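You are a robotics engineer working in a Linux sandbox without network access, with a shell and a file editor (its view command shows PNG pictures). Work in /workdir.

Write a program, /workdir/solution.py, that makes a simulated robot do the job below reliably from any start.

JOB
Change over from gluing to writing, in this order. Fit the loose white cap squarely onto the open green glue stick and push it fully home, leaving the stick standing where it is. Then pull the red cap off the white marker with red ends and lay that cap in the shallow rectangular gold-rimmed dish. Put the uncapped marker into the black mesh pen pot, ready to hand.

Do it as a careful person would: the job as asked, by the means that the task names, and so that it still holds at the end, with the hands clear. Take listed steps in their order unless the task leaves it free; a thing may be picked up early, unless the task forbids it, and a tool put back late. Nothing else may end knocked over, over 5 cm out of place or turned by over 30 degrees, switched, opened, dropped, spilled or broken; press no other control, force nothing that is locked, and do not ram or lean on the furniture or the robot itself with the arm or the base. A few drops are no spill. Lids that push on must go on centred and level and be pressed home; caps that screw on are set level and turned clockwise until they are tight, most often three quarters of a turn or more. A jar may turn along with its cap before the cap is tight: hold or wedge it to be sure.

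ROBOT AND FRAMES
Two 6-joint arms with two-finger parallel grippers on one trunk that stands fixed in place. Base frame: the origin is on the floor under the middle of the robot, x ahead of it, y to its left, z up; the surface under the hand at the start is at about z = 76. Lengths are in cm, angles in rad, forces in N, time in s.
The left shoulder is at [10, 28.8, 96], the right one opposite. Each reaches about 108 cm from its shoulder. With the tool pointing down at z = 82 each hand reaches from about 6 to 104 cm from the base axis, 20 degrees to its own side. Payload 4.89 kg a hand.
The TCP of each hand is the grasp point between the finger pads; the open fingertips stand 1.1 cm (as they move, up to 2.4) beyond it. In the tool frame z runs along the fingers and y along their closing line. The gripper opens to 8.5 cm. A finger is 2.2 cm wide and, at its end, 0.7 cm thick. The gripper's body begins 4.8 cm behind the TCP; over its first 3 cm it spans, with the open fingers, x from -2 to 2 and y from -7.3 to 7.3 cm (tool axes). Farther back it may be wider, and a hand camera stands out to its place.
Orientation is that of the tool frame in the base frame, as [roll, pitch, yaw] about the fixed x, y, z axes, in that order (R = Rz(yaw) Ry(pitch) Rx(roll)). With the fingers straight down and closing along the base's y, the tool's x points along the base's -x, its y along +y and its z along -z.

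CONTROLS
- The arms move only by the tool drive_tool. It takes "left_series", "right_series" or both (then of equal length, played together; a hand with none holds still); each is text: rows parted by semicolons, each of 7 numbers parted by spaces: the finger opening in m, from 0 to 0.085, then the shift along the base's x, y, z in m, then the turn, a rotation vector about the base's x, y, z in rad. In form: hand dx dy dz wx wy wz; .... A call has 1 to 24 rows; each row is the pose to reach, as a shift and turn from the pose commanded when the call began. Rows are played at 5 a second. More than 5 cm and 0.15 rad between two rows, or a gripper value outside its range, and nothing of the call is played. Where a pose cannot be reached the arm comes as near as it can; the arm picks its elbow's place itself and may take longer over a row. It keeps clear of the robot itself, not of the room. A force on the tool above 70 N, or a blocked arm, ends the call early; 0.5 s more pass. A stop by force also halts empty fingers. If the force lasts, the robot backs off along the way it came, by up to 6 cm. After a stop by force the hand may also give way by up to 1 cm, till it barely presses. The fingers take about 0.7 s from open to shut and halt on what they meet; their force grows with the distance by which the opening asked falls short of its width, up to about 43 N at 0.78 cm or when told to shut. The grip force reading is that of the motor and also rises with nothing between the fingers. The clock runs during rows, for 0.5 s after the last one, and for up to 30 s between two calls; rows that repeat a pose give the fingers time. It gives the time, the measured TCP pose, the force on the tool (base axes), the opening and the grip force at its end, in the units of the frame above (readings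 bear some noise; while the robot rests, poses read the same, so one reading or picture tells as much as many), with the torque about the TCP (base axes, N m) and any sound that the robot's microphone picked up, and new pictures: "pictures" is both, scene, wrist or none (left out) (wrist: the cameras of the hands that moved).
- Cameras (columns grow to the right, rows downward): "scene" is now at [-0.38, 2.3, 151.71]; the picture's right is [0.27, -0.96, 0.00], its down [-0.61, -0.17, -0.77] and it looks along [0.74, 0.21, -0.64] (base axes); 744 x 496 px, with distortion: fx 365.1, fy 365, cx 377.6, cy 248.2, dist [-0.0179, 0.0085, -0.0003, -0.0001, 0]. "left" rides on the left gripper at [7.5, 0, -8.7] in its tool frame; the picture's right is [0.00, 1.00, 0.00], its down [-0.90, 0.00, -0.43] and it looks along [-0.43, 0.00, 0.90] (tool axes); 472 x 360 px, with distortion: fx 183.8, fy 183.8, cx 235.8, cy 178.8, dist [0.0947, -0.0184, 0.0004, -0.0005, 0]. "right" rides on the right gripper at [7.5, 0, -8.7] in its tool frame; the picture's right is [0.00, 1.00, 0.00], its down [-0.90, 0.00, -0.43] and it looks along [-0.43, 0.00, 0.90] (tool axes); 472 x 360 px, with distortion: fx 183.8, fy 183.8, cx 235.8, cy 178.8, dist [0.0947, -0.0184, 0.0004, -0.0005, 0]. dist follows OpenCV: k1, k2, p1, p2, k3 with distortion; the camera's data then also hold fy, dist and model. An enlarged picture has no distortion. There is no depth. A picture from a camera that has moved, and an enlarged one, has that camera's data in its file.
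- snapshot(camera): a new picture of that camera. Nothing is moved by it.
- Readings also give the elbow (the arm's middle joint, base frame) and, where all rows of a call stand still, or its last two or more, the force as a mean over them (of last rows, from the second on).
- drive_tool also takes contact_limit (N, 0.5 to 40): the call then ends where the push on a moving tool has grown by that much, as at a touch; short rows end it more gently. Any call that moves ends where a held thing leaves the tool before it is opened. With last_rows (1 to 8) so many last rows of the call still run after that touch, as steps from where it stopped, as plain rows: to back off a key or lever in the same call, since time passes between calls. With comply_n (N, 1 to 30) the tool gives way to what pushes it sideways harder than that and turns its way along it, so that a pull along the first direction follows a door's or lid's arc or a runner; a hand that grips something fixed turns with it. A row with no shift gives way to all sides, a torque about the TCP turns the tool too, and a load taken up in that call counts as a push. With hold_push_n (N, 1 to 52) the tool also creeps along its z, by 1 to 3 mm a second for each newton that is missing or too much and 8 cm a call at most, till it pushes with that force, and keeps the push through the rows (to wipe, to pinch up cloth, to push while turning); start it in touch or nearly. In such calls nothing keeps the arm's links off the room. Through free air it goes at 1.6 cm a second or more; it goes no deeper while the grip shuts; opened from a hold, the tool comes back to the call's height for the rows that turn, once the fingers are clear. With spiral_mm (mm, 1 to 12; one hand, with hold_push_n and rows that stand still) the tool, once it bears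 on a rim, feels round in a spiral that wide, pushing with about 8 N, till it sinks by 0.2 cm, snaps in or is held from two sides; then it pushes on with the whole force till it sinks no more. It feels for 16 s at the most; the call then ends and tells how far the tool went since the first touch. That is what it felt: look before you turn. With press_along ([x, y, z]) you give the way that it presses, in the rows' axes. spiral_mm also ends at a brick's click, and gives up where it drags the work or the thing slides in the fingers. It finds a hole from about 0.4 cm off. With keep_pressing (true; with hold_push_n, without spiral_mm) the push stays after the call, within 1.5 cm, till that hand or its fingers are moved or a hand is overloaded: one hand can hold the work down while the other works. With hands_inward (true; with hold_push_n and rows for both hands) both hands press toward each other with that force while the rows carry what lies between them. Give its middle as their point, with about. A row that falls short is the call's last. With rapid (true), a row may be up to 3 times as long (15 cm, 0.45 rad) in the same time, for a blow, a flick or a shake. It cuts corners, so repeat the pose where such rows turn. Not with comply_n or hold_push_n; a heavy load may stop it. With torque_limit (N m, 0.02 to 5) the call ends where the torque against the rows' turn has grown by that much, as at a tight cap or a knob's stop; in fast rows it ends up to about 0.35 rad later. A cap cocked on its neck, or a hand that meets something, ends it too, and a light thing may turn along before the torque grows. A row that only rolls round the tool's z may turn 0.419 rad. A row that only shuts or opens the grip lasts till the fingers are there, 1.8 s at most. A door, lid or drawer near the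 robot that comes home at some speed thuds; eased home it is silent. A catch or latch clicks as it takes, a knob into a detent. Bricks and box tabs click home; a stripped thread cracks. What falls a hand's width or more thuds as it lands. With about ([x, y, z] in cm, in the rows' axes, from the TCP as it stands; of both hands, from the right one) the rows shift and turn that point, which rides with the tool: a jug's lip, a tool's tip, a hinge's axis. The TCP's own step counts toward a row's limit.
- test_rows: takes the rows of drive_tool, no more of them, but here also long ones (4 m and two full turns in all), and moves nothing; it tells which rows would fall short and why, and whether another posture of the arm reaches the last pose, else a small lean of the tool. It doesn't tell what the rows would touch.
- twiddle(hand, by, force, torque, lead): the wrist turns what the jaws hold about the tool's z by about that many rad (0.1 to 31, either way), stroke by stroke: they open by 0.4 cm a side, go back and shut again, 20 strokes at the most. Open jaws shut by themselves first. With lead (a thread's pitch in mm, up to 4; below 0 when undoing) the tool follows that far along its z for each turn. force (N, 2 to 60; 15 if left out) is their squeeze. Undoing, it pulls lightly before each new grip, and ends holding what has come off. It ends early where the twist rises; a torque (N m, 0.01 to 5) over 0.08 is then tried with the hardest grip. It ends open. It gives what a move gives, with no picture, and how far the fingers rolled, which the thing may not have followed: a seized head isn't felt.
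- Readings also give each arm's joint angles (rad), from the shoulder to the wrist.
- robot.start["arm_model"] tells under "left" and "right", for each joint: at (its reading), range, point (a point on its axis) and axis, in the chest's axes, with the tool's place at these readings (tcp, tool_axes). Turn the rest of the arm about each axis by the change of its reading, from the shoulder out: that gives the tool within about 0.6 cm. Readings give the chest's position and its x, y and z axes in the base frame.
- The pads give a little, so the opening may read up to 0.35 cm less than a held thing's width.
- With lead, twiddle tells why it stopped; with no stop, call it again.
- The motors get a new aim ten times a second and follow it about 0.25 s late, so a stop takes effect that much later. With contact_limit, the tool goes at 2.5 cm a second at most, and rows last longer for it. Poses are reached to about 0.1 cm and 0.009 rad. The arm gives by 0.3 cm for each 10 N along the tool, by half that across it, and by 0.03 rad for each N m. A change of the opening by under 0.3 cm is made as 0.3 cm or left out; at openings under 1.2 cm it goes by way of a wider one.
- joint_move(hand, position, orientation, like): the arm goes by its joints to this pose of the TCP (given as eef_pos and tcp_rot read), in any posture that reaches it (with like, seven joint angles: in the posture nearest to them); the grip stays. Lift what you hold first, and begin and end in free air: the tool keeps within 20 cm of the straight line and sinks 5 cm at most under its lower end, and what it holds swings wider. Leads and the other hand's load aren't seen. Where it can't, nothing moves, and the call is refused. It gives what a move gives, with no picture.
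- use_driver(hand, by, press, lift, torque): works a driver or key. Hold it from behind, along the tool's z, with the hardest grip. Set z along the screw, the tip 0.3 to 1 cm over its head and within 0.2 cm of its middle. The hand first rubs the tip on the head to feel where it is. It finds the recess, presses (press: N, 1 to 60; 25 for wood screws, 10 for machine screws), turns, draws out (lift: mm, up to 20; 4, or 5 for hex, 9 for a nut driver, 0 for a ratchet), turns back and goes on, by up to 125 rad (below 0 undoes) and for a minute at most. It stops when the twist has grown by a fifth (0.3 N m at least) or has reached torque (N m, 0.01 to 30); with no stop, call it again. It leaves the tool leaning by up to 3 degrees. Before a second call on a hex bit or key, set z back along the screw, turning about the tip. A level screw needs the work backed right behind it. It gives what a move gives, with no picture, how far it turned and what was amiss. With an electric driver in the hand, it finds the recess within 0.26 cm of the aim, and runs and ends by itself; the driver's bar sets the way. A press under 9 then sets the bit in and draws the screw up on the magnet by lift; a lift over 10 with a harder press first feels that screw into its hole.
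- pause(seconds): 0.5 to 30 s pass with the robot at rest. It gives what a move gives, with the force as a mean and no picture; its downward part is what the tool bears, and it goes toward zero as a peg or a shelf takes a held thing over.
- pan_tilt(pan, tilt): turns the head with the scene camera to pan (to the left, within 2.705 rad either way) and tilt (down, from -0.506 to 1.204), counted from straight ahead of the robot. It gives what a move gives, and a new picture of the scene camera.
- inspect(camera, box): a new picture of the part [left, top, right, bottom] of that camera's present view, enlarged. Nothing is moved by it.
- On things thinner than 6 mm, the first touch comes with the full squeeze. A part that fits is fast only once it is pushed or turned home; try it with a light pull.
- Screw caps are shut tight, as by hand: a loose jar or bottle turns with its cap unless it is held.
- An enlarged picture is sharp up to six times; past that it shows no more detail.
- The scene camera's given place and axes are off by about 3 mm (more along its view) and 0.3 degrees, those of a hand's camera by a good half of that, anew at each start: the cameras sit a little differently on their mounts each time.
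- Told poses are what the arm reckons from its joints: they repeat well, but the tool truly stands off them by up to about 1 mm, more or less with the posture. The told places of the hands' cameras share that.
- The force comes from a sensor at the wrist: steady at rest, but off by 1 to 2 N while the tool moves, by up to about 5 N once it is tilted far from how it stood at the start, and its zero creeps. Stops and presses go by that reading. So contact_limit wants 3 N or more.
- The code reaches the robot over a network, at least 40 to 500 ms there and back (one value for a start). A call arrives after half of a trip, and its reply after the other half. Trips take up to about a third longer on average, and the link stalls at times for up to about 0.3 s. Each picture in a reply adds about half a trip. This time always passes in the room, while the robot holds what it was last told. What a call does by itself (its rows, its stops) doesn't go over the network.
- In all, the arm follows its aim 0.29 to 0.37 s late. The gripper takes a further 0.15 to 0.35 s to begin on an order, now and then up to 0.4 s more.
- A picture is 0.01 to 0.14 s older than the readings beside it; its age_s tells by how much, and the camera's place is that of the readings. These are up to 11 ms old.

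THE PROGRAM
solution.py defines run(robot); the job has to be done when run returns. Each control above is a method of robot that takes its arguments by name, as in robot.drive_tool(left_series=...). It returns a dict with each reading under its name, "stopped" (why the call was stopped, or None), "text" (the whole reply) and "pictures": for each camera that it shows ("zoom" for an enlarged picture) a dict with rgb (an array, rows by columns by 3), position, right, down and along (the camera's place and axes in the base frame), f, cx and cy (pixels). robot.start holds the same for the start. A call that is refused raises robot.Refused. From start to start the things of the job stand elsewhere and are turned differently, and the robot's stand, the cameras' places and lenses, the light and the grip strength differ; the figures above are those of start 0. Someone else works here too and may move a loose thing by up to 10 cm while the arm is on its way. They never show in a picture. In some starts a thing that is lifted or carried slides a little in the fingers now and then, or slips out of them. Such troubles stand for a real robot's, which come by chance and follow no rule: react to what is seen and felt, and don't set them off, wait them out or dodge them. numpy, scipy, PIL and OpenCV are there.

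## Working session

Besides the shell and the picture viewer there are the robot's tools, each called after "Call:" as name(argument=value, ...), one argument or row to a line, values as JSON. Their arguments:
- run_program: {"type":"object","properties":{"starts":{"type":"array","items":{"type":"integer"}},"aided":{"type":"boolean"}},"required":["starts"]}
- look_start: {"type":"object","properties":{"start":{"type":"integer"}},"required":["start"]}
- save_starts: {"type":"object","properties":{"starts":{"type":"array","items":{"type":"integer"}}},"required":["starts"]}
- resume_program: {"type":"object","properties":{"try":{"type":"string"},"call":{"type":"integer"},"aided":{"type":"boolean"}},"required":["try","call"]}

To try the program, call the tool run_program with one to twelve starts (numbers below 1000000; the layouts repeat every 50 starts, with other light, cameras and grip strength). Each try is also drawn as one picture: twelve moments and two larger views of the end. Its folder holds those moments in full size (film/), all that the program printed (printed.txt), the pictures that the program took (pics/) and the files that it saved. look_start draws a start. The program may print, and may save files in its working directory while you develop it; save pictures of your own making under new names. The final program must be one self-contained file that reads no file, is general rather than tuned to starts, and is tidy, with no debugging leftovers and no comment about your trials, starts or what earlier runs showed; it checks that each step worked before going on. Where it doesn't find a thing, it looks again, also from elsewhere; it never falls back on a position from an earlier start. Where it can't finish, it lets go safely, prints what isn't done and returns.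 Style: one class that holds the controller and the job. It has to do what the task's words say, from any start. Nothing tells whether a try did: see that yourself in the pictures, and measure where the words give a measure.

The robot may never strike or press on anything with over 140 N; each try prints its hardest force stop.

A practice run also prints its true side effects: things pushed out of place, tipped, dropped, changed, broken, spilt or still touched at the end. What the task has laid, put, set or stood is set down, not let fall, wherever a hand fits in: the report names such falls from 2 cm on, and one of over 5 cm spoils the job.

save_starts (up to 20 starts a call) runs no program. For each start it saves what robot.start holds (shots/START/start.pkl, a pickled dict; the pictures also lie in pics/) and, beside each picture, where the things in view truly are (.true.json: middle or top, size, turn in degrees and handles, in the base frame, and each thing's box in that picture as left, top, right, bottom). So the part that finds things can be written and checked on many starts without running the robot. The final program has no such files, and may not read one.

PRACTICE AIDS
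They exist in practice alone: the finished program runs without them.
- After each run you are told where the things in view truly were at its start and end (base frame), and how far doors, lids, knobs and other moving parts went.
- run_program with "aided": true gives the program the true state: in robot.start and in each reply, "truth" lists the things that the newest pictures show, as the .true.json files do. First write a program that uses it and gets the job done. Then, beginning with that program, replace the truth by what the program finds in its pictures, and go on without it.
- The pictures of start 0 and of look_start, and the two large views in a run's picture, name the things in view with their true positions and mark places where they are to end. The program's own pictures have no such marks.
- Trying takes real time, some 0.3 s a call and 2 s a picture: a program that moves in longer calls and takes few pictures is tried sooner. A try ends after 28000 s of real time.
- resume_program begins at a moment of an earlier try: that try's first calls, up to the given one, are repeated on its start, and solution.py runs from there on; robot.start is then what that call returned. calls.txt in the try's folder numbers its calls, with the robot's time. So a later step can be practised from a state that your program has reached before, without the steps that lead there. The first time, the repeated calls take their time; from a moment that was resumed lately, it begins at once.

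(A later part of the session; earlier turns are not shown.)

```bash
cd /workdir && cat src/c_vision.py
```

```text
    # ---- seeing ----

    @staticmethod
    def tones(picture):
        """Red over green, blue over green and brightness of each pixel, as logarithms."""
        logs = np.log(cv2.GaussianBlur(picture["rgb"].astype(np.float32), (0, 0), 0.7) + 4)
        return np.dstack([logs[..., 0] - logs[..., 1], logs[..., 2] - logs[..., 1], logs.mean(axis=2)])

    @staticmethod
    def pixels(image, places):
        """An image's values at these places; zero outside of it."""
        return cv2.remap(image, np.float32(places)[:, None], None, cv2.INTER_LINEAR)[:, 0]

    def balance(self, picture):
        """The tones that grey has in this camera, at the brightness of the wooden table."""
        spots = np.array([[x, y, TABLE] for x in range(46, 110, 2) for y in range(-60, 70, 2)])
        samples = self.pixels(self.tones(picture), project(picture, spots))
        wood = np.array([0.18, -0.28, 0.0])
        for spread in (0.15, 0.08, 0.05):
            wood = np.median(samples[np.hypot(*(samples[:, :2] - wood[:2]).T) < spread], axis=0)
        return wood - [*WOOD, 0]

    def classify(self, camera, picture):
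        """Add to a picture its tones and how well each pixel matches each colour, from -1 to 1."""
        tones = self.tones(picture) - self.grey[camera].astype(np.float32)
        red, blue, light = np.moveaxis(tones, 2, 0)
        wood = np.hypot(red - WOOD[0], blue - WOOD[1]) < 0.07
        if wood.mean() > 0.15:
            light = light - np.percentile(light[wood], 60)
        tint = np.hypot(red, blue)
        scores = {"red": (red - 1.5 * np.abs(blue) - 0.3) / 0.15,
                  "teal": np.minimum(-red - 0.03 - np.maximum(blue + 0.12, 0) * 0.7, 0.12 - blue) / 0.08,
                  "pale": np.minimum((0.165 - np.hypot(red - 0.015, blue + 0.025)) / 0.04, (light + 1.1) / 0.15),
                  "grey": np.minimum((0.22 - tint) / 0.08, (light + 1.3) / 0.2),
                  "dark": np.minimum((-0.2 - light) / 0.12, (0.4 - tint) / 0.08)}
        return dict(picture, tones=tones, colours={name: np.clip(score, -1, 1) for name, score in scores.items()})

    @staticmethod
    def carried(picture, pose):
        """A camera's data, with its place and axes carried along by a pose."""
        axes = {axis: pose[1] @ picture[axis] for axis in CAMERA_AXES}
        return dict(picture, position=pose[0] + pose[1] @ picture["position"], **axes)

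    def look(self, camera, points=None):
        """A classified picture of all that a camera sees, or an enlarged one of these points."""
        if points is None:
            picture = self.call("snapshot", camera=camera)["pictures"][camera]
        else:
            view = self.head if camera == "scene" else self.carried(self.mounts[camera], self.pose(camera))
            size = np.array(view["rgb"].shape[1::-1])
            pixels = project(view, points)
            half = size / 2 * np.clip(np.max((np.ptp(pixels, axis=0) + 24) / size), 1 / 6, 0.8)
            middle = np.clip((pixels.min(axis=0) + pixels.max(axis=0)) / 2, half, size - half)
            box = [int(edge) for edge in (*(middle - half), *(middle + half))]
            picture = self.call("inspect", camera=camera, box=box)["pictures"]["zoom"]
        if camera in HANDS:
            picture = dict(picture, position=picture["position"] + self.pose(camera)[1] @ self.mount_error[camera])
        return self.classify(camera, picture)

    def calibrate(self, hand, picture):
        """How far a hand's camera sits off its told place, in the tool's frame, judged by the open fingers."""
        picture, pose = self.classify(hand, picture), self.pose(hand)
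        for blur in (0.14, 0.05):
            score = self.edge_scorer(pad_edges(), pose, picture, blur)
            pose = self.climb(score, pose, (X, Y, Z), (), 0.0, blur, 0.004)
        return (self.pose(hand)[0] - pose[0]) @ pose[1]

    @staticmethod
    def outline(name, pose):
        return np.vstack([part.outline for part in KINDS[name].parts]) @ pose[1].T + pose[0]

    @staticmethod
    def paint(image, pixels, value):
        cv2.fillConvexPoly(image, cv2.convexHull(np.round(16 * pixels).astype(np.int32)), value, cv2.LINE_8, 4)

    def match(self, name, pose, picture, hidden=()):
        """How well a thing's colours at a pose explain a picture: the score and the most that it could be."""
        p, R = pose
        eye = (picture["position"] - p) @ R
        parts = sorted(KINDS[name].parts, key=lambda part: -np.linalg.norm(part.outline.mean(axis=0) - eye))
        margins = [project(picture, part.margin @ R.T + p) for part in parts]
        outlines = [project(picture, part.outline @ R.T + p) for part in parts]
        low = np.maximum(np.vstack(margins).min(axis=0).astype(int), 0)
        high = np.minimum(np.vstack(margins).max(axis=0).astype(int) + 2, picture["rgb"].shape[1::-1])
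        if np.any(high <= low):
            return 0.0, 1.0
        labels = np.zeros((high - low)[::-1], np.uint8)
        for label, pixels in enumerate(margins + outlines + [project(picture, points) for points in hidden], 1):
            self.paint(labels, pixels - low, label)
        score, most = 0.0, 1 + 0.15 * cv2.contourArea(cv2.convexHull(np.float32(np.vstack(outlines))))
        for label, part in enumerate(parts, 1):
            colour = picture["colours"][part.colour][low[1]:high[1], low[0]:high[0]]
            inside = colour[labels == label + len(parts)]
            score += inside.sum() - 1.5 * np.maximum(colour[labels == label], 0).sum()
            most += np.abs(inside).sum()
        return 1.15 * score, most

    def edges(self, name, pose, picture, hidden):
        """Points on those edges of a round thing that show, and the edges' directions, in its own frame."""
        p, R = pose
        eye, parts, ring = (picture["position"] - p) @ R, KINDS[name].parts, circle(48)
        points, tangents = strokes([
            np.outer(part.radii, heading(azimuth(eye) + side)) + np.outer(part.heights, Z) for part in parts
            for side in np.array([1, -1]) * np.arccos(min(1.0, part.radii[0] / np.hypot(*eye[:2])))])
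        rims = [radius * ring + height * Z for part in parts for height, radius in zip(part.heights, part.radii)]
        points, tangents = np.vstack([points] + rims), np.vstack([tangents] + [np.cross(Z, ring)] * len(rims))
        rays = (eye - points) / np.linalg.norm(eye - points, axis=1, keepdims=True)
        x, y, z = np.moveaxis(points[:, None] + np.geomspace(0.05, 14, 40)[:, None] * rays[:, None], 2, 0)
        covered = sum(np.hypot(x, y) < np.interp(z, part.heights, part.radii, 0, 0) - 0.01 for part in parts)
        free = np.ones(picture["rgb"].shape[:2], np.float32)
        for other in hidden:
            self.paint(free, project(picture, other), 0)
        free = self.pixels(cv2.erode(free, np.ones((7, 7))), project(picture, points @ R.T + p))
        shown = ~covered.any(axis=1) & (free > 0.5)
        return points[shown], tangents[shown]

    def edge_scorer(self, edges, pose, picture, blur):
        """A function that tells how much evidence a picture gives for these edges at a pose near this one."""
        points, tangents = edges
        if len(points) < 10:
            return lambda _: 0.0
        before, after = (project(picture, (points + reach * tangents) @ pose[1].T + pose[0]) for reach in (0, 0.05))
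        normals = (after - before)[:, ::-1] * [1, -1] / (np.linalg.norm(after - before, axis=1, keepdims=True) + 1e-9)
        sigma = max(0.7, blur * picture["f"] / np.linalg.norm(pose[0] - picture["position"]))
        smooth = cv2.GaussianBlur(picture["tones"] * np.float32([1, 1, 0.3]), (0, 0), sigma)
        slopes = [2.5 * sigma * slope for slope in np.gradient(smooth, axis=(1, 0))]

        def score(trial):
            pixels = project(picture, points @ trial[1].T + trial[0])
            rightward, downward = (self.pixels(slope, pixels) for slope in slopes)
            across = np.linalg.norm(rightward * normals[:, :1] + downward * normals[:, 1:], axis=1)
            along = np.linalg.norm(rightward * normals[:, 1:] - downward * normals[:, :1], axis=1)
            step = np.maximum(across - along, 0)
            return np.sum(step / (step + 0.07) - 0.2)
        return score

    @staticmethod
    def climb(score, pose, shifts, turns, half, step, finest):
        """Shift a thing along the given axes, and turn it about the point half along its z, to its best score."""
        moves = np.array([[*v, 0, 0, 0] for v in shifts] + [[0, 0, 0, *v / (half or 6.0)] for v in turns])

        def moved(amounts):
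            move = amounts @ moves
            R = turn(move[3:]) @ pose[1]
            return pose[0] + move[:3] + half * (pose[1] - R)[:, 2], R

        axes = np.eye(len(moves))
        single = [sign * axis for axis in axes for sign in (1, -1)]
        double = [a * s + b * t for a, b in itertools.combinations(axes, 2) for s in (0.7, -0.7) for t in (0.7, -0.7)]
        best, value = np.zeros(len(moves)), score(pose)
        for _ in range(120):
            for ways in (single, double):
                trials = [(score(moved(best + step * way)), best + step * way) for way in ways]
                result, amounts = max(trials, key=lambda trial: trial[0], default=(value, best))
                if result > value:
                    best, value = amounts, result
                    break
            else:
                step /= 2
                if step < finest:
                    break
        return moved(best)

    def fit(self, name, pose, pictures, shifts=(X, Y), turns=(), hidden=(), guesses=(), weight=0.0):
        """Fit a thing to pictures by its colours and its edges; gives its pose and the two scores."""
        def colours(trial):
            return np.sum([self.match(name, trial, picture, hidden) for picture in pictures], axis=0)

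        def climb(score, start, step, finest):
            return self.climb(score, start, shifts, turns, KINDS[name].length / 2, step, finest)

        def evidence(near, blur):
            scorers = [self.edge_scorer(self.edges(name, near, picture, hidden), near, picture, blur)
                       for picture in pictures]
            return lambda trial: sum(scorer(trial) for scorer in scorers) + (weight and weight * colours(trial)[0])

        if guesses:
            pose = max(guesses, key=evidence(pose, 0.05))
        else:
            pose = climb(lambda trial: colours(trial)[0], pose, 0.5, 0.03)
        if name == "dish":
            return pose, np.divide(*colours(pose)), np.inf
        for blur in (0.4, 0.2) if name == "pot" else (0.05 if guesses else 0.1, 0.035):
            score = evidence(pose, blur)
            pose = climb(score, pose, blur, blur / 10)
        return pose, np.divide(*colours(pose)), score(pose)

    def finger_outlines(self, hand):
        """Corners of the finger pads, with the rim of shade that they throw on what they hold, and of their links."""
        p, R = self.pose(hand)
        half = self.last[hand + "_width"] / 2
        pad = list(itertools.product((-1.1, 1.1), (0.85 * half, half + 0.8), (-4.0, FINGERTIP)))
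        link = [(x, y, z) for x in (-1.5, 1.5) for y, z in ((half + 0.3, -1), (half + 2.6, -1.5), (7, -7), (0.6, -6))]
        return [(np.array(corners) * [1, side, 1]) @ R.T + p for corners in (pad, link) for side in (1, -1)]

    def note_hold(self, hand, name, pose):
        """Note how a thing at this pose lies between the fingers, which centre it."""
        foot, axes = compose(inverse(self.pose(hand)), pose)
        self.held[hand] = name, (foot * [1, 0, 1], frame(axes[:, 2] * [1, 0, 1], axes[:, 0]))

    def check_hold(self, hand, picture=None, hidden=()):
        """Measure how a thing lies between the fingers; gives how far it is from where it was taken to be."""
        name, before = self.held[hand][0], self.in_hand(hand)
        (p, R), foot, way = self.pose(hand), before[0], before[1][:, 2]
        x, y, z = R.T
        picture = picture or self.look(hand, self.outline(name, before))
        hidden = [*hidden, *self.finger_outlines(hand)]
        if "marker" in name:
            # Only the red ends count as colour, for the white barrel is often seen against something pale.
            red, pivot = picture["colours"]["red"], foot + (p + 1.8 * z - foot) @ way * way
            picture = dict(picture, colours={"red": red, "pale": 5 * np.minimum(-red, 0)})
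            across = np.cross(y, way)
            guesses = [compose((pivot + a * across, turn(angle * y)), (foot + b * way - pivot, before[1]))
                       for a, b, angle in itertools.product(steps(0.45, 4), steps(0.3, 6), steps(0.03, 11))]
            pose = self.fit(name, before, [picture], (x, y, z), (y, across), hidden, guesses, 0.02)[0]
        else:
            guesses = [(foot + a * x + b * z, before[1]) for a, b in itertools.product(steps(0.1, 16), steps(0.15, 16))]
            pose = self.fit(name, before, [picture], (x, z), (), hidden, guesses, 0.003)[0]
        # One picture tells little of depth, so only a change across the line of sight shows a slide.
        old, new = self.outline(name, before), self.outline(name, pose)
        rays = old - picture["position"]
        moved = np.abs(np.cross(new - old, rays) @ y / np.linalg.norm(rays, axis=1)).max()
        if "marker" in name and moved < 0.33:
            return 0.0
        self.note_hold(hand, name, pose)
        return moved

    def candidates(self, name, picture, zone, hidden, count=4):
        """A thing's likeliest poses in a zone (x from, x to, y from, y to)."""
        part = KINDS[name].parts[0]
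        key, pitch = part.outline.mean(axis=0), max(0.8, np.ptp(part.outline[:, 0]) / 6)
        grid = np.array(list(itertools.product(np.arange(*zone[:2], pitch), np.arange(*zone[2:], pitch), [0])))
        found = []
        for height, R in KINDS[name].postures:
            spots = grid + (height + (R @ key)[2]) * Z
            for spot in spots[self.pixels(picture["colours"][part.colour], project(picture, spots)) > 0]:
                found.append((np.divide(*self.match(name, (spot - R @ key, R), picture, hidden)), len(found), spot, R))
        kept = []
        for _, _, spot, R in sorted(found, reverse=True):
            if len(kept) < count and all(np.linalg.norm(spot - other) > 4 * pitch for other, _ in kept):
                kept.append((spot, R))
        return [(spot - R @ key, R) for spot, R in kept]

    def others(self, name, camera):
        """Outlines of the other solid things in a camera's view, whose pixels say nothing about this one."""
        known = {**self.things, **{self.held[hand][0]: self.in_hand(hand) for hand in self.held}}
        solid = [self.outline(other, pose) for other, pose in known.items() if other not in (name, "pot", "dish")]
        return solid + (self.finger_outlines(camera) if camera in HANDS else [])

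    def measure(self, name, camera, pose):
        """Fit a resting thing near this pose to an enlarged picture, and note it if it matches."""
        picture, starts = self.look(camera, self.outline(name, pose)), [pose]
        if name == "lid":
            starts = [(at_height(pose[0] + LID_H / 2 * (pose[1] - R)[:, 2], height), R) for height, R in LID_POSTURES]
        fits = [self.fit(name, (p, R), [picture], (X, Y), [Z] if name == "dish" or abs(R[2, 2]) < 0.5 else [],
                         self.others(name, camera)) for p, R in starts]
        # A lid counts as showing its mouth only where the bore's edge is plain to see.
        shows_foot = [(picture["position"] - p) @ R[:, 2] < 0 for (p, R), _, _ in fits]
        pose, quality, evidence = fits[np.argmax([fit[2] - 22 * foot for fit, foot in zip(fits, shows_foot)])]
        self.fitted = pose, quality, evidence
        if quality < KINDS[name].least_match or evidence < (40 if name == "pot" else 10):
            return False
        self.things[name] = pose
        return True

    def find(self, name, camera, zone):
        poses = self.candidates(name, self.look(camera), zone, self.others(name, camera))
        return any(self.measure(name, camera, pose) for pose in poses)

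    def look_from_above(self, hand, point):
        """Bring an empty hand's camera over a point, or as near to it as the arm reaches."""
        self.park(OTHER[hand])
        bearing = self.outward(hand, point)
        for pitch in np.radians([90, 75, 60, 45]):
            R = frame(heading(bearing, pitch), -heading(bearing) if pitch > 1.4 else Z)
            p = at_height(point, 96) - 38 * np.cos(pitch) * heading(bearing)
            if self.solve(hand, p, R, 0.25) is not None:
                self.opening[hand] = 8.5
                return self.travel(hand, p, R)
        raise Trouble("the %s hand cannot look at that place" % hand)

    def locate(self, name):
        """Search for a thing with the head's camera, then with those of the empty hands."""
        zone = (100, 142, -25, 25) if name == "dish" else (34, 108, -66, 66)
        self.things.pop(name, None)
        if self.find(name, "scene", zone):
            return
        for x, y in [(112, 0)] if name == "dish" else [(58, 28), (84, 20), (84, -20), (58, -28), (56, 0)]:
            hand = "left" if y > 0 else "right"
            if not self.held:
                self.look_from_above(hand, np.array([x, y, TABLE]))
                if self.find(name, hand, zone):
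                    return self.park(hand)
        raise Trouble("the %s is not to be seen" % name)

    def survey(self, *names):
        for hand in HANDS:
            self.park(hand)
        self.head = self.call("pan_tilt", pan=0.0, tilt=0.75)["pictures"]["scene"]
        self.things.clear()
        for name in names:
            self.locate(name)

    def spot(self, name, hand):
        """Measure a thing anew with a hand's camera, where it was or near there; tells whether it was seen."""
        zone = np.add.outer(self.things[name][0][:2], np.array([-1, 1]) * (14 + KINDS[name].length)).ravel()
        return self.measure(name, hand, self.things[name]) or self.find(name, hand, zone)

    def confirm(self, name, hand):
        """Make sure of a thing's place; gives how far it is from where it was taken to be."""
        before = self.outline(name, self.things[name])
        if not self.spot(name, hand):
            raise Trouble("the %s is no longer where it was" % name)
        return np.linalg.norm(self.outline(name, self.things[name]) - before, axis=1).max()

    def look_closely(self, name):
        hand = "left" if self.things[name][0][1] > -8 else "right"
        self.look_from_above(hand, self.things[name][0])
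        self.confirm(name, hand)
        return hand
```

```bash
cd /workdir && cat src/d_grip.py src/e_glue.py
```

```text
    # ---- picking up and setting down ----

    def room_for(self, hand, pose, opening, skip=()):
        """The arm's clearance on the way down to a pose; None where it does not reach."""
        angles = [self.solve(hand, pose[0] + rise * Z, pose[1], 0.25) for rise in (0, 4, HOVER)]
        if any(q is None for q in angles):
            return None
        spheres = np.vstack([self.arm_spheres(hand, q, opening) for q in angles])
        return min(self.clearance(spheres, skip), self.clearance(spheres[spheres[:, 3] > 1.5], skip, TABLE + 0.7))

    def best_pose(self, offers, opening, skip=()):
        """Of (hand, pose, cost) offers, the hand and the pose with room enough and the least cost."""
        best = None
        for hand, pose, cost in sorted(offers, key=lambda offer: offer[2]):
            if best is not None and 2.0 - cost <= best[0]:
                break
            room = self.room_for(hand, pose, opening, skip)
            if room is not None and room > 0.1:
                merit = min(room, 2.0) - cost - 0.1 * abs(self.solve(hand, *pose)[5] - self.joints(hand)[5])
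                if best is None or merit > best[0]:
                    best = merit, hand, pose
        if best is None:
            raise Trouble("there is no room for a hand")
        return best[1:]

    @staticmethod
    def rod_grip(rod, spot, lean, side, tip_below):
        """Grip from above on a level rod, spot cm from its tail, the fingers leaning along it."""
        up, _, way = rod[1].T
        z = np.sin(lean) * way - np.cos(lean) * up
        past = (tip_below - 1.1 * abs(np.sin(lean))) / np.cos(lean)
        return rod[0] + spot * way + (past - FINGERTIP) * z, frame(z, side * way)

    def take(self, hand, name, pose):
        """Shut the fingers on a thing at this pose and note how it then lies between them."""
        if not -0.7 < self.fingers(hand, 0) - 2 * KINDS[name].radius < 0.45:
            raise Trouble("the fingers did not get the %s" % name)
        self.things.pop(name, None)
        self.note_hold(hand, name, pose)

    def release(self, hand, opening):
        self.held.pop(hand, None)
        self.fingers(hand, opening)

    def in_hand(self, hand):
        """Pose of what a hand holds."""
        return compose(self.pose(hand), self.held[hand][1])

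    def tool_for(self, hand, pose):
        """Tool pose that brings what a hand holds to this pose."""
        return compose(pose, inverse(self.held[hand][1]))

    def pick(self, name, offers, opening):
        """Pick a thing up by the best of the grips that offers() gives for where it lies; gives the hand."""
        hand, (p, R) = self.best_pose(offers(), opening, [name])
        for _ in range(4):
            self.park(OTHER[hand])
            self.opening[hand] = opening
            self.travel(hand, p + HOVER * Z, R)
            for other in list(self.things):
                if other != name and self.clearance(beads(p, p, 8, 1), set(self.things) - {other}) < 0:
                    self.spot(other, hand)
            moved, looked = self.confirm(name, hand), hand
            hand, (p, R) = self.best_pose(offers(), opening, [name])
            if moved < 2.5 and hand == looked:
                break
        else:
            raise Trouble("the %s does not stay in one place" % name)
        self.travel(hand, p + HOVER * Z, R)
        if self.move(hand, p, R, step=1.0, contact_limit=6, may_stop=True)["stopped"]:
            if self.pose(hand)[0][2] > p[2] + 0.9:
                raise Trouble("the fingers met something on the way to the %s" % name)
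            self.shift(hand, 0.35 * Z)
        self.take(hand, name, self.things[name])
        self.shift(hand, HOVER * Z, step=2.0)
        return hand

    def feel_down(self, hand, p, R, above, below):
        """Go straight down toward a pose, slowly near it, until something is felt; gives how far above it."""
        reply = self.move(hand, p + above * Z, R, step=1.0, contact_limit=5, may_stop=True)
        if not reply["stopped"]:
            reply = self.move(hand, p - below * Z, R, step=0.2, contact_limit=4, may_stop=True)
        return self.pose(hand)[0][2] - p[2] if reply["stopped"] else -np.inf

    def bare_spots(self):
        """Places that both arms reach where the head's camera saw nothing but the table's wood."""
        tones = self.classify("scene", self.head)["tones"]
        for x, y in itertools.product(range(50, 70, 4), range(-24, 40, 8)):
            around = self.pixels(tones, project(self.head, [x, y, TABLE] + np.vstack([3 * RING, 6 * RING])))
            if np.mean((np.hypot(*(around[:, :2] - WOOD).T) < 0.12) & (np.abs(around[:, 2]) < 0.35)) > 0.9:
                yield np.array([x, y, TABLE])

    def set_down(self, hand, axes):
        """Put what a hand holds on a free spot of the table, with these axes but for a turn about the vertical."""
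        name, here = self.held[hand][0], self.in_hand(hand)[0]
        kind, offers = KINDS[name], []
        height = TABLE - self.outline(name, (np.zeros(3), axes))[:, 2].min()
        for spot, way in itertools.product(self.bare_spots(), RING[::2]):
            R = turn(azimuth(way) * Z) @ axes
            crowding = max(0, 6 + kind.length / 2 - self.clearance(beads(spot, spot, 0, 1)))
            offers.append((hand, self.tool_for(hand, (at_height(spot - kind.length / 2 * R[:, 2], height), R)),
                           0.2 * crowding + 0.02 * np.linalg.norm(spot - here) + 0.02 * abs(spot[1])))
        opening = 2 * kind.radius + 1.6
        _, (p, R) = self.best_pose(offers, opening)
        self.travel(hand, p + 7 * Z, R)
        self.feel_down(hand, p, R, 1.2, 0.8)
        self.things[name] = compose((p, R), self.held[hand][1])
        self.release(hand, opening)
        self.shift(hand, HOVER * Z, step=2.0)

    def put_back(self, hand):
        """Set down what a hand holds in the posture that has the fingers steepest; a marker's tail stays raised."""
        name, (_, axes) = self.held[hand]
        way = axes[:, 2]
        down = max([np.cross(way, Y), np.cross(Y, way)] + [way, -way] * (name == "lid"), key=lambda v: v[2])
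        self.set_down(hand, frame(-down - 0.2 * (down[2] < 0.6) * way, Y).T @ axes)

    def free_hands(self, keep=None):
        """Take the hands away from whatever they are at, and set down what they hold but for the thing to keep."""
        holder = next(iter(self.held), None)
        for hand in HANDS:
            if hand != holder:
                self.release(hand, min(8.5, self.last[hand + "_width"] + 2))
                self.withdraw(hand)
        if holder:
            self.rise(holder)
            if self.held[holder][0] != keep:
                self.put_back(holder)
                self.park(holder)
    # ---- the glue stick ----

    def lid_grips(self):
        """Grips from above on a lid with its mouth down; else leaning ones, to give it a quarter turn."""
        foot, axes = self.things["lid"]
        for hand in HANDS:
            cost = 0.01 * np.linalg.norm(foot - self.shoulder(hand))
            if axes[2, 2] > 0.5:
                over_stick = self.solve(hand, self.things["stick"][0] + 18 * Z, frame(-Z, -X), 0.25)
                for way in RING:
                    yield hand, (foot + (LID_H + 0.2) * Z, frame(-Z, way)), cost + 5 * (over_stick is None)
                continue
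            for back in RING if axes[2, 2] < -0.5 else [axes[:, 2]]:
                for lean, side, extra in ((0.93, Z, 0.0), (0.64, -Z, 0.8)):
                    z = -np.sin(lean) * back - np.cos(lean) * Z
                    yield hand, (foot + LID_H / 2 * axes[:, 2] + (0.5 - FINGERTIP) * z, frame(z, side)), cost + extra

    def pick_lid(self):
        """Pick the lid up with its mouth down, righting it first if need be; gives the hand."""
        for _ in range(6):
            hand = self.pick("lid", self.lid_grips, 5.0)
            axes, z = self.in_hand(hand)[1], self.pose(hand)[1][:, 2]
            if axes[2, 2] < 0.5:
                self.set_down(hand, turn(np.pi / 2 * unit(np.cross(Z, z))) @ axes)
            elif self.solve(hand, self.things["stick"][0] + 18 * Z, frame(-Z, -X), 0.25) is None:
                self.set_down(hand, axes)
            else:
                return hand
        raise Trouble("the lid cannot be stood on its mouth")

    def aim_lid(self, hand):
        """Hold the lid over the glue, in line with the stick; gives the tool's pose with the lid on its seat."""
        for _ in range(6):
            seat = self.things["stick"][0] + SEAT * Z
            p, R = self.tool_for(hand, (seat, self.in_hand(hand)[1]))
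            if np.linalg.norm(p + 6 * Z - self.pose(hand)[0]) > 3:
                offers = [(hand, self.tool_for(hand, (seat, frame(Z, way))), 0.0) for way in RING]
                _, (p, R) = self.best_pose(offers, 4.0, ["stick"])
                self.travel(hand, p + 6 * Z, R)
            else:
                self.move(hand, p + 6 * Z, R, step=1.0)
            lid, stick = self.outline("lid", self.in_hand(hand)), self.things["stick"]
            picture = self.look(hand, np.vstack([lid, self.outline("stick", stick)]))
            stick, quality, _ = self.fit("stick", stick, [picture], hidden=[lid])
            if quality < KINDS["stick"].least_match:
                self.confirm("stick", hand)
                continue
            self.things["stick"] = stick
            if self.check_hold(hand, picture, [self.outline("stick", stick)]) > 0.55:
                raise Trouble("the lid has slid in the fingers")
            self.dev_aim(hand, self.in_hand(hand), stick, quality, 0)
            if np.hypot(*(stick[0] - self.in_hand(hand)[0])[:2]) < 0.2:
                return self.tool_for(hand, (stick[0] + SEAT * Z, self.in_hand(hand)[1]))
        raise Trouble("the lid does not come in line with the stick")

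    def press(self, hand, force):
        self.play({hand: [self.pose(hand)] * 8}, hold_push_n=force, may_stop=True)

    def seat_lid(self, hand):
        for attempt in range(3):
            p, R = self.aim_lid(hand)
            height = self.feel_down(hand, p + self.dev_offset(attempt), R, 2.2, 0.6)
            self.log('touch %.2f' % height, self.last[hand + '_wrist_force'])
            if -0.6 < height < 0.6:
                break
            self.shift(hand, 4 * Z, step=1.0)
        else:
            raise Trouble("the lid does not go onto the stick")
        self.things["capped stick"] = self.things.pop("stick")
        self.heard = ""
        self.press(hand, 24)
        self.log('pushed %.2f' % (self.pose(hand)[0][2] - p[2]), self.last[hand + '_wrist_force'], self.T.get('glue stick cap', {}).get('centre'), self.T.get('glue stick', {}).get('centre'))
        self.release(hand, 4.0)
        self.shift(hand, 6 * Z, step=1.5)
        self.confirm("capped stick", hand)

    def press_lid(self):
        """Push the lid home from above with shut fingers, and check that its top is as low as it should be."""
        hand = self.look_closely("capped stick")
        top = self.things["capped stick"][0] + (CAPPED_H + FINGERTIP) * Z
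        _, (p, R) = self.best_pose([(hand, (top, frame(-Z, way)), 0.0) for way in RING], 0.0, ["capped stick"])
        self.opening[hand] = 0.0
        self.travel(hand, p + 4 * Z, R)
        height = self.feel_down(hand, p, R, 1.2, 0.5)
        if not np.isfinite(height):
            del self.things["capped stick"]
            raise Trouble("the lid is not on the stick")
        if height < 1.0:
            self.press(hand, 28)
            self.shift(hand, 1.5 * Z, step=0.5)
            height = self.feel_down(hand, p, R, 1.0, 0.5)
        self.log('top %.2f' % height)
        self.shift(hand, 5 * Z, step=1.5)
        if abs(height) > 0.2:
            raise Trouble("the lid is not home")

    def cap_glue(self):
        if "capped stick" not in self.things:
            self.survey("stick", "marker", "pot", "lid")
            self.seat_lid(self.pick_lid())
        if "snap" not in self.heard:
            self.press_lid()
```

```bash
cd /workdir && cat src/f_marker.py src/g_run.py
```

```text
    # ---- the marker, from hand to hand ----

    def clash(self, one, two):
        """Whether two hands with these poses would be in each other's way."""
        hands = [self.hand_spheres(None, *pose, 3.4) for pose in (one, two)]
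        return self.apart(*(spheres[spheres[:, 3] > 1.5] for spheres in hands)) < 1.1

    def marker_grips(self, taker, grip):
        """Grips from above on the lying marker, best those that leave this grip free for the taker."""
        marker, spots = self.things[self.marker], np.arange(5, 12.1 if self.marker == "marker" else 8.6, 0.5)
        for spot, lean, side in itertools.product(spots, (0, -0.35, -0.7, 0.35, 0.7), (1, -1)):
            pose = self.rod_grip(marker, spot, lean, side, MARKER_R - 0.1)
            cost = 0.08 * abs(spot - 6.5) + max(-lean, 4 * lean) + 0.5 * (side < 0)
            yield OTHER[taker], pose, cost + 6 * self.clash(pose, compose(marker, grip))
            yield taker, pose, cost + 6

    def meeting(self, tail_hand, visits):
        """A level pose for the marker in free air, where each hand reaches these poses in the marker's frame."""
        for z, x, y, angle in itertools.product((93, 99, 105), (56, 62, 50), (-6, 0, -12), (0.8, 1.1, 0.5)):
            marker = np.array([x, y * INWARD[tail_hand], z]), frame(heading(angle * INWARD[tail_hand]), Z)
            angles = [[self.solve(hand, *compose(marker, visit), 0.3) for visit in visits[hand]] for hand in HANDS]
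            if all(q is not None and abs(q[5]) < 2.98 for q in angles[0] + angles[1]):
                arms = [np.vstack([self.arm_spheres(hand, q, 3.4) for q in qs]) for hand, qs in zip(HANDS, angles)]
                if (self.clearance(np.vstack(arms), floor=TABLE + 3) > 3
                        and self.apart(*(arm[arm[:, 3] > 1.5] for arm in arms)) > 0.8):
                    return marker
        raise Trouble("there is no place for the hands to meet")

    def hand_over(self, giver, tail_hand, grip, *later):
        """Pass the marker to the other hand, which takes this grip; the giver is to reach the later ones."""
        taker, name = OTHER[giver], self.held[giver][0]
        away = compose(grip, (-6 * Z, np.eye(3)))
        self.check_hold(giver)
        marker = self.meeting(tail_hand, {giver: [inverse(self.held[giver][1]), *later], taker: [grip, away]})
        self.log('meeting', marker[0], marker[1][:, 2])
        self.travel(giver, *self.tool_for(giver, marker))
        if self.check_hold(giver) > 0.5:
            self.move(giver, *self.tool_for(giver, marker))
        self.opening[taker] = 3.4
        self.travel(taker, *compose(self.in_hand(giver), away))
        for _ in range(3):
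            self.move(taker, *compose(self.in_hand(giver), grip), step=1.5)
            self.take(taker, name, self.in_hand(giver))
            self.check_hold(taker, hidden=self.finger_outlines(giver))
            if np.linalg.norm(self.held[taker][1][0] - inverse(grip)[0]) < (0.2 if taker == tail_hand else 0.7):
                break
            self.held[giver] = name, compose(inverse(self.pose(giver)), self.in_hand(taker))
            self.release(taker, 3.4)
        else:
            raise Trouble("the %s hand gets no good hold of the marker" % taker)
        self.release(giver, 3.4)

    @staticmethod
    def tail_grip(bite, dip):
        """Grip on the marker's last bite cm, in its own frame, with the fingers dip steeper than it."""
        R = turn(-dip * Y)
        return bite * Z - R @ [0.6, 0, FINGERTIP], R

    def take_by_tail(self, hand, grip):
        """Bring the lying marker into this hand, by way of the other one; gives that one's grip on the cap."""
        for _ in range(3):
            giver = self.pick(self.marker, lambda: self.marker_grips(hand, grip), 3.4)
            marker = self.held[giver][1]
            if giver != hand and not self.clash(inverse(marker), grip):
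                cap_grip = self.rod_grip(ORIGIN, 11.5, 0, np.sign(marker[1][0, 2]), CAP_R)
                self.hand_over(giver, hand, grip, cap_grip)
                return cap_grip
            self.set_down(giver, frame(X, Z))
        raise Trouble("the marker cannot be brought into the %s hand" % hand)

    def gap(self, holder):
        """How far the cap in one hand is drawn off the marker in the other."""
        (tail, axes), (mouth, _) = self.in_hand(holder), self.in_hand(OTHER[holder])
        return (mouth - tail) @ axes[:, 2] - BARREL_END

    def pull_cap(self, holder, cap_grip):
        """Pull the cap off with the free hand, and leave it hanging on the marker's nose."""
        puller = OTHER[holder]
        self.check_hold(holder, hidden=self.finger_outlines(puller))
        marker = self.in_hand(holder)
        way = marker[1][:, 2]
        self.move(puller, *compose(marker, cap_grip), step=2.0)
        self.take(puller, "marker", marker)
        self.heard = ""
        self.shift(puller, 0.9 * way, step=0.3)
        if "pop" not in self.heard:
            raise Trouble("the cap did not come off")
        self.marker = "bare marker"
        self.held[holder] = self.marker, self.held[holder][1]
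        self.held[puller] = "cap", compose(self.held[puller][1], (BARREL_END * Z, np.eye(3)))
        for _ in range(6):
            if abs(GAP - self.gap(holder)) < 0.04:
                break
            self.shift(puller, (GAP - self.gap(holder)) * way)
        self.dev_gap(holder, 'after')
        self.release(puller, 3.6)
        self.withdraw(puller)

    # ---- the dish ----

    @staticmethod
    def nib(marker):
        return marker[0] + MARKER_L * marker[1][:, 2]

    def reach(self, lane, depth, height, aside=0.0, level=False):
        """Joint angles that bring the nib this far past the dish's rim or as near as may be, and that depth."""
        R = turn(level * lane.slope * np.cross(lane.way, Z)) @ lane.axes
        start = at_height(lane.entry + aside * INWARD[lane.hand] * np.cross(Z, lane.way), height) - R @ lane.nib
        near, far, trial, found = depth - 15, depth, depth, None
        while far - near > 0.02:
            q = self.solve(lane.hand, start + trial * lane.way, R, 0.06)
            near, far, found = (near, trial, found) if q is None else (trial, far, q)
            trial = (near + far) / 2
        if found is None:
            raise Trouble("the dish is out of reach")
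        return found, near

    @staticmethod
    def stripping_height(lane, depth):
        """The nib's height at which the marker clears the dish's rim and its cap does not."""
        return DISH_RIM + 0.88 - depth * np.tan(lane.slope)

    def lane(self, hand, marker):
        """The best clear way into the dish's near corner for a marker held so, and its merit."""
        centre, axes = self.things["dish"]
        entry = centre + axes[:, :2] @ (np.sign([-axes[0, 0], -INWARD[hand] * axes[1, 1]]) * (DISH_HALF - [0, 2.2]))
        bearing, way, best = self.outward(hand, entry), marker[1][:, 2], (None, -np.inf)
        for slope in np.radians(np.arange(8, 23)):
            z = heading(bearing, slope + np.arcsin(way[0]))
            R = turn(-0.15 * INWARD[hand] * z) @ frame(z, Z)
            lane = Lane(hand, self.nib(marker), entry, heading(bearing), R, slope)
            height = self.stripping_height(lane, 0)
            depth = self.reach(lane, DEEP, height)[1]
            merit = min(depth, DEEP - 0.3) - max(0.26 - slope, 6 * (slope - 0.26))
            if depth > 0.3 and merit > best[1]:
                places = [(depth, self.stripping_height(lane, depth)), (-1, height), *((-1, 83.5, v) for v in VIEWS)]
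                spheres = np.vstack([self.arm_spheres(hand, self.reach(lane, *place)[0], 1.4) for place in places])
                if self.clearance(spheres[spheres[:, 3] > 1.5], ["dish", "marker", "cap"], CLUTTER) > 0.6:
                    best = lane, merit
        return best

    def choose_hold(self):
        """The hand and the grip on the marker's tail that reach into the dish best."""
        offers = [(self.lane(hand, inverse(self.tail_grip(bite, dip)))[1] + 0.2 * (bite - dip), hand, bite, dip)
                  for hand in HANDS for bite in (0.6, 1.2, 1.8) for dip in (0.35, 0.45, 0.55)]
        merit, hand, bite, dip = max(offers)
        self.log('hold', max(offers))
        if not np.isfinite(merit):
            raise Trouble("the dish is out of reach")
        return hand, self.tail_grip(bite, dip)

    def glide(self, lane, *places, step=0.5):
        """Lead the nib through these places (depth, height, aside) of a lane."""
        angles = [self.joints(lane.hand)] + [self.reach(lane, *place)[0] for place in places]
        self.play({lane.hand: [pose for a, b in zip(angles, angles[1:]) for pose in self.arc(lane.hand, a, b, step)]})

    def inset(self, point):
        """How far a point is inside of the dish's outer edge, seen from above."""
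        centre, axes = self.things["dish"]
        beyond = np.abs((point - centre) @ axes[:, :2]) - DISH_HALF + DISH_CORNER
        return DISH_CORNER - np.linalg.norm(np.maximum(beyond, 0)) - min(beyond.max(), 0)

    def best_lane(self, hand):
        lane, _ = self.lane(hand, self.held[hand][1])
        if lane is None:
            raise Trouble("the dish is out of reach")
        self.lane_now = lane
        return lane

    def approach_dish(self, hand):
        """Carry the marker, level so that the cap stays on, to a place from which the camera sees the dish."""
        lane = self.best_lane(hand)
        for height in range(84, 102, 2):
            q = self.reach(lane, -2, height, 2, level=True)[0]
            if self.clearance(self.arm_spheres(hand, q), floor=CLUTTER) > 2:
                break
        self.log('hover', height)
        self.travel(hand, *self.chain(hand, q)[:2], step=3.0, swivel=0.1)
        return lane

    def carries_cap(self, hand):
        """Whether the cap hangs on the nose: then it is red beyond the nib."""
        beyond = compose(self.in_hand(hand), ([-0.3, 0, MARKER_L + 1.0], np.eye(3)))[0]
        picture = self.look(hand, beyond + 3 * RING)
        self.keep('nose', items=[('bare marker', self.in_hand(hand))])
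        red = self.pixels(picture["colours"]["red"], project(picture, beyond + 0.3 * RING)).mean()
        self.log('nose %.2f' % red)
        return red > 0

    def strip_cap(self, lane, lower):
        """Rest the cap in the dish and draw the nose out of it."""
        depth = self.reach(lane, DEEP, self.stripping_height(lane, 0))[1]
        self.log('lane', np.degrees(lane.slope), depth, lane.entry, lane.nib)
        self.glide(lane, (-1, 84), (depth, 84), (depth, 80.5), step=1.0)
        self.dev_state(lane, 'over')
        self.glide(lane, *[(at, self.stripping_height(lane, at) - lower) for at in (depth, -1)], (-1.5, 81))
        self.dev_state(lane, 'stripped')
        self.glide(lane, (-1, 83.5, VIEWS[0]), step=1.5)

    def see_cap(self, lane):
        """The cap's pose in or at the dish, from two pictures."""
        spot = lane.entry + 2.5 * lane.way
        for height, span in ((83.5, 6), (87, 11)):
            pictures = []
            for aside in VIEWS:
                self.glide(lane, (-1, height, aside), step=1.5)
                pictures.append(self.look(lane.hand, spot + span * RING))
                marker = self.outline("marker", self.in_hand(lane.hand))
                self.paint(pictures[-1]["colours"]["red"], project(pictures[-1], marker), 0)
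            zone, eye = np.add.outer(spot[:2], [-span - 1, span + 1]).ravel(), pictures[0]["position"]
            fits = [self.fit("cap", compose((p + rise * unit(eye - p), R), end), pictures, (X, Y, Z), (Z, R[:, 1]))
                    for p, R in self.candidates("cap", pictures[0], zone, (), 2) for rise in (0.8, 1.8)
                    for end in (ORIGIN, (CAP_L * Z, frame(-Z, X)))]
            self.log('fits', *['q %.2f s %.0f' % fit[1:] for fit in fits]); self.keep_pair(pictures, lane)
            fits = [fit for fit in fits if fit[1] > KINDS["cap"].least_match]
            if fits:
                best = max(fits, key=lambda fit: fit[2]); self.keep('cap', items=[('cap', best[0])])
                self.log('cap q %.2f s %.0f' % best[1:], best[0][1][:, 2], self.err('cap', best[0]))
                return max(fits, key=lambda fit: fit[2])[0]
        raise Trouble("the red cap is not to be seen at the dish")

    def nudge_cap(self, lane, lip, way, higher):
        """Put the nib on the lower lip of the leaning cap's mouth and walk that over the rim."""
        ahead, across, low = heading(azimuth(way)), INWARD[lane.hand] * np.cross(Z, lane.way), DISH_RIM + 0.3
        drop = max(0.0, lip[2] - low)
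        end = at_height(lip + (1.8 * drop + 1.3) * ahead, low)
        points = np.array([lip - 0.9 * way, lip, at_height(lip + 1.8 * drop * ahead, low), end]) - lane.entry
        places = [(point @ lane.way, DISH_RIM + point[2] + higher, point @ across) for point in points]
        depth, aside = self.reach(lane, *places[-1])[1], places[-1][2]
        self.glide(lane, (places[0][0], 82, places[0][2]), places[0], step=1.0)
        self.dev_state(lane, 'before')
        self.glide(lane, *places[1:], step=0.25)
        self.dev_state(lane, 'pushed')
        self.glide(lane, (depth, low + 0.35, aside), (places[0][0] - 0.3, low + 0.9, places[0][2]), (-1.5, 82))
        self.dev_state(lane, 'after')

    def lay_cap(self, hand):
        """Leave the cap in the dish, and see to it that it lies there and does not lean on the rim."""
        lane = self.approach_dish(hand)
        for lower in (0, 0.15, 0.3):
            self.check_hold(hand)
            if not self.carries_cap(hand):
                break
            self.confirm("dish", hand)
            lane = self.best_lane(hand)
            self.strip_cap(lane, lower)
        for higher in (0, -0.15, 0.15, -0.3, None):
            mouth, axes = self.see_cap(lane)
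            self.confirm("dish", hand)
            lip = mouth - (CAP_BORE - 0.12) * frame(axes[:, 2], Z)[:, 0]
            self.log('lip', lip, self.inset(lip))
            if lip[2] < DISH_RIM - 0.2 or self.inset(lip) > 1.3 or higher is None:
                break
            self.check_hold(hand)
            self.nudge_cap(lane._replace(nib=self.nib(self.held[hand][1])), lip, axes[:, 2], higher)
        middle = mouth + CAP_L / 2 * axes[:, 2]
        self.log('inset %.2f' % self.inset(middle), middle)
        if self.inset(middle) < 0.7 or middle[2] > DISH_RIM + 0.7:
            raise Trouble("the red cap is not in the dish")

    def uncap_marker(self):
        if not self.held:
            if self.marker != "marker":
                raise Trouble("the marker and its cap have fallen apart")
            self.survey("capped stick", "pot", "dish", "marker")
            for name in ("capped stick", "pot", "dish"):
                self.look_closely(name)
            hand, grip = self.choose_hold()
            self.pull_cap(hand, self.take_by_tail(hand, grip))
        self.lay_cap(*self.held)

    # ---- the pen pot ----

    def pot_offers(self, hand):
        """Tool poses that stand the held marker in the pot, clear of its rim."""
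        floor, down = self.things["pot"][0] + POT_FLOOR * Z, np.sign(self.held[hand][1][1][2, 2])
        for slope, way, spin in itertools.product((0.15, 0.32, 0.5), RING[::2], RING[::2]):
            up = unit(Z + slope * way)
            marker = floor - 4.5 * slope * way + (down > 0) * MARKER_L * up, frame(-down * up, spin)
            pose = self.tool_for(hand, marker)
            if self.solve(hand, *pose, 0.25) is not None:
                spheres = self.hand_spheres(hand, *pose, 3.0)
                x, y, z = (spheres[:, :3] - self.things["pot"][0]).T
                gap = np.min(np.hypot(np.hypot(x, y) - POT_R, np.maximum(z - POT_H, 0)) - spheres[:, 3])
                if gap > 0.5:
                    yield hand, pose, max(0, 1.5 - gap) + slope

    def marker_in_pot(self):
        """Whether one of the marker's red ends shows in the pot's mouth."""
        hand = self.look_closely("pot")
        mouth = self.things["pot"][0] + np.vstack([POT_R * RING + POT_H * Z, (POT_R + 1) * RING + MARKER_L * Z])
        picture = self.look(hand, mouth)
        inside = np.zeros(picture["rgb"].shape[:2], np.uint8)
        self.paint(inside, project(picture, mouth), 1)
        self.keep('pot', items=[('pot', self.things['pot'])]); self.log('in pot %.4f' % np.mean(picture["colours"]["red"][inside > 0] > 0.5))
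        return np.mean(picture["colours"]["red"][inside > 0] > 0.5) > 0.004

    def stand_in_pot(self, hand):
        for _ in range(4):
            _, (p, R) = self.best_pose(self.pot_offers(hand), 3.0, ["pot"])
            self.travel(hand, p + HOVER * Z, R)
            if max(self.check_hold(hand), self.confirm("pot", hand)) < 0.6:
                break
        _, (p, R) = self.best_pose(self.pot_offers(hand), 3.0, ["pot"])
        self.travel(hand, p + HOVER * Z, R)
        height = self.feel_down(hand, p, R, 1.5, 0.8)
        self.log('pot floor %.2f' % height, R[:, 2])
        if height > 1.5:
            raise Trouble("the marker met something on the way into the pot")
        self.release(hand, 3.0)
        self.shift(hand, HOVER * Z, step=2.0)

    def stow_marker(self):
        if not self.held:
            self.survey("capped stick", "pot")
            if self.marker_in_pot():
                return
            self.survey("capped stick", "pot", self.marker)
            hand = "left" if self.things["pot"][0][1] > 0 else "right"
            self.take_by_tail(hand, self.tail_grip(1.5, 0.4))
            self.withdraw(OTHER[hand])
        (hand,) = self.held
        if not any(self.room_for(hand, pose, 3.0, ["pot"]) for _, pose, _ in self.pot_offers(hand)):
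            self.hand_over(hand, hand, self.rod_grip(ORIGIN, 7.7, -0.9, -1, 0.6))
            self.withdraw(hand)
        self.stand_in_pot(*self.held)
        if not self.marker_in_pot():
            raise Trouble("the marker is not in the pot")

    # ---- the job ----

    def persist(self, step, keep=None):
        """Try a step until it works, clearing up after each trouble; tells whether it did."""
        for attempt in range(ATTEMPTS):
            try:
                if attempt:
                    self.free_hands(keep)
                step()
                return True
            except (Trouble, self.robot.Refused) as trouble:
                print("Trouble:", trouble)
                self.log('TROUBLE', trouble)
        return False

    def run(self):
        todo = [(self.cap_glue, "push the white cap home on the glue stick"),
                 (self.uncap_marker, "lay the marker's red cap in the dish"),
                 (self.stow_marker, "put the uncapped marker into the pen pot")]
        while todo and self.persist(todo[0][0], keep="bare marker"):
            todo.pop(0)
        if not self.persist(self.free_hands):
            todo.append((None, "clear the hands"))
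        print("Not done: " + "; ".join(words for _, words in todo) if todo else "Done.")
```

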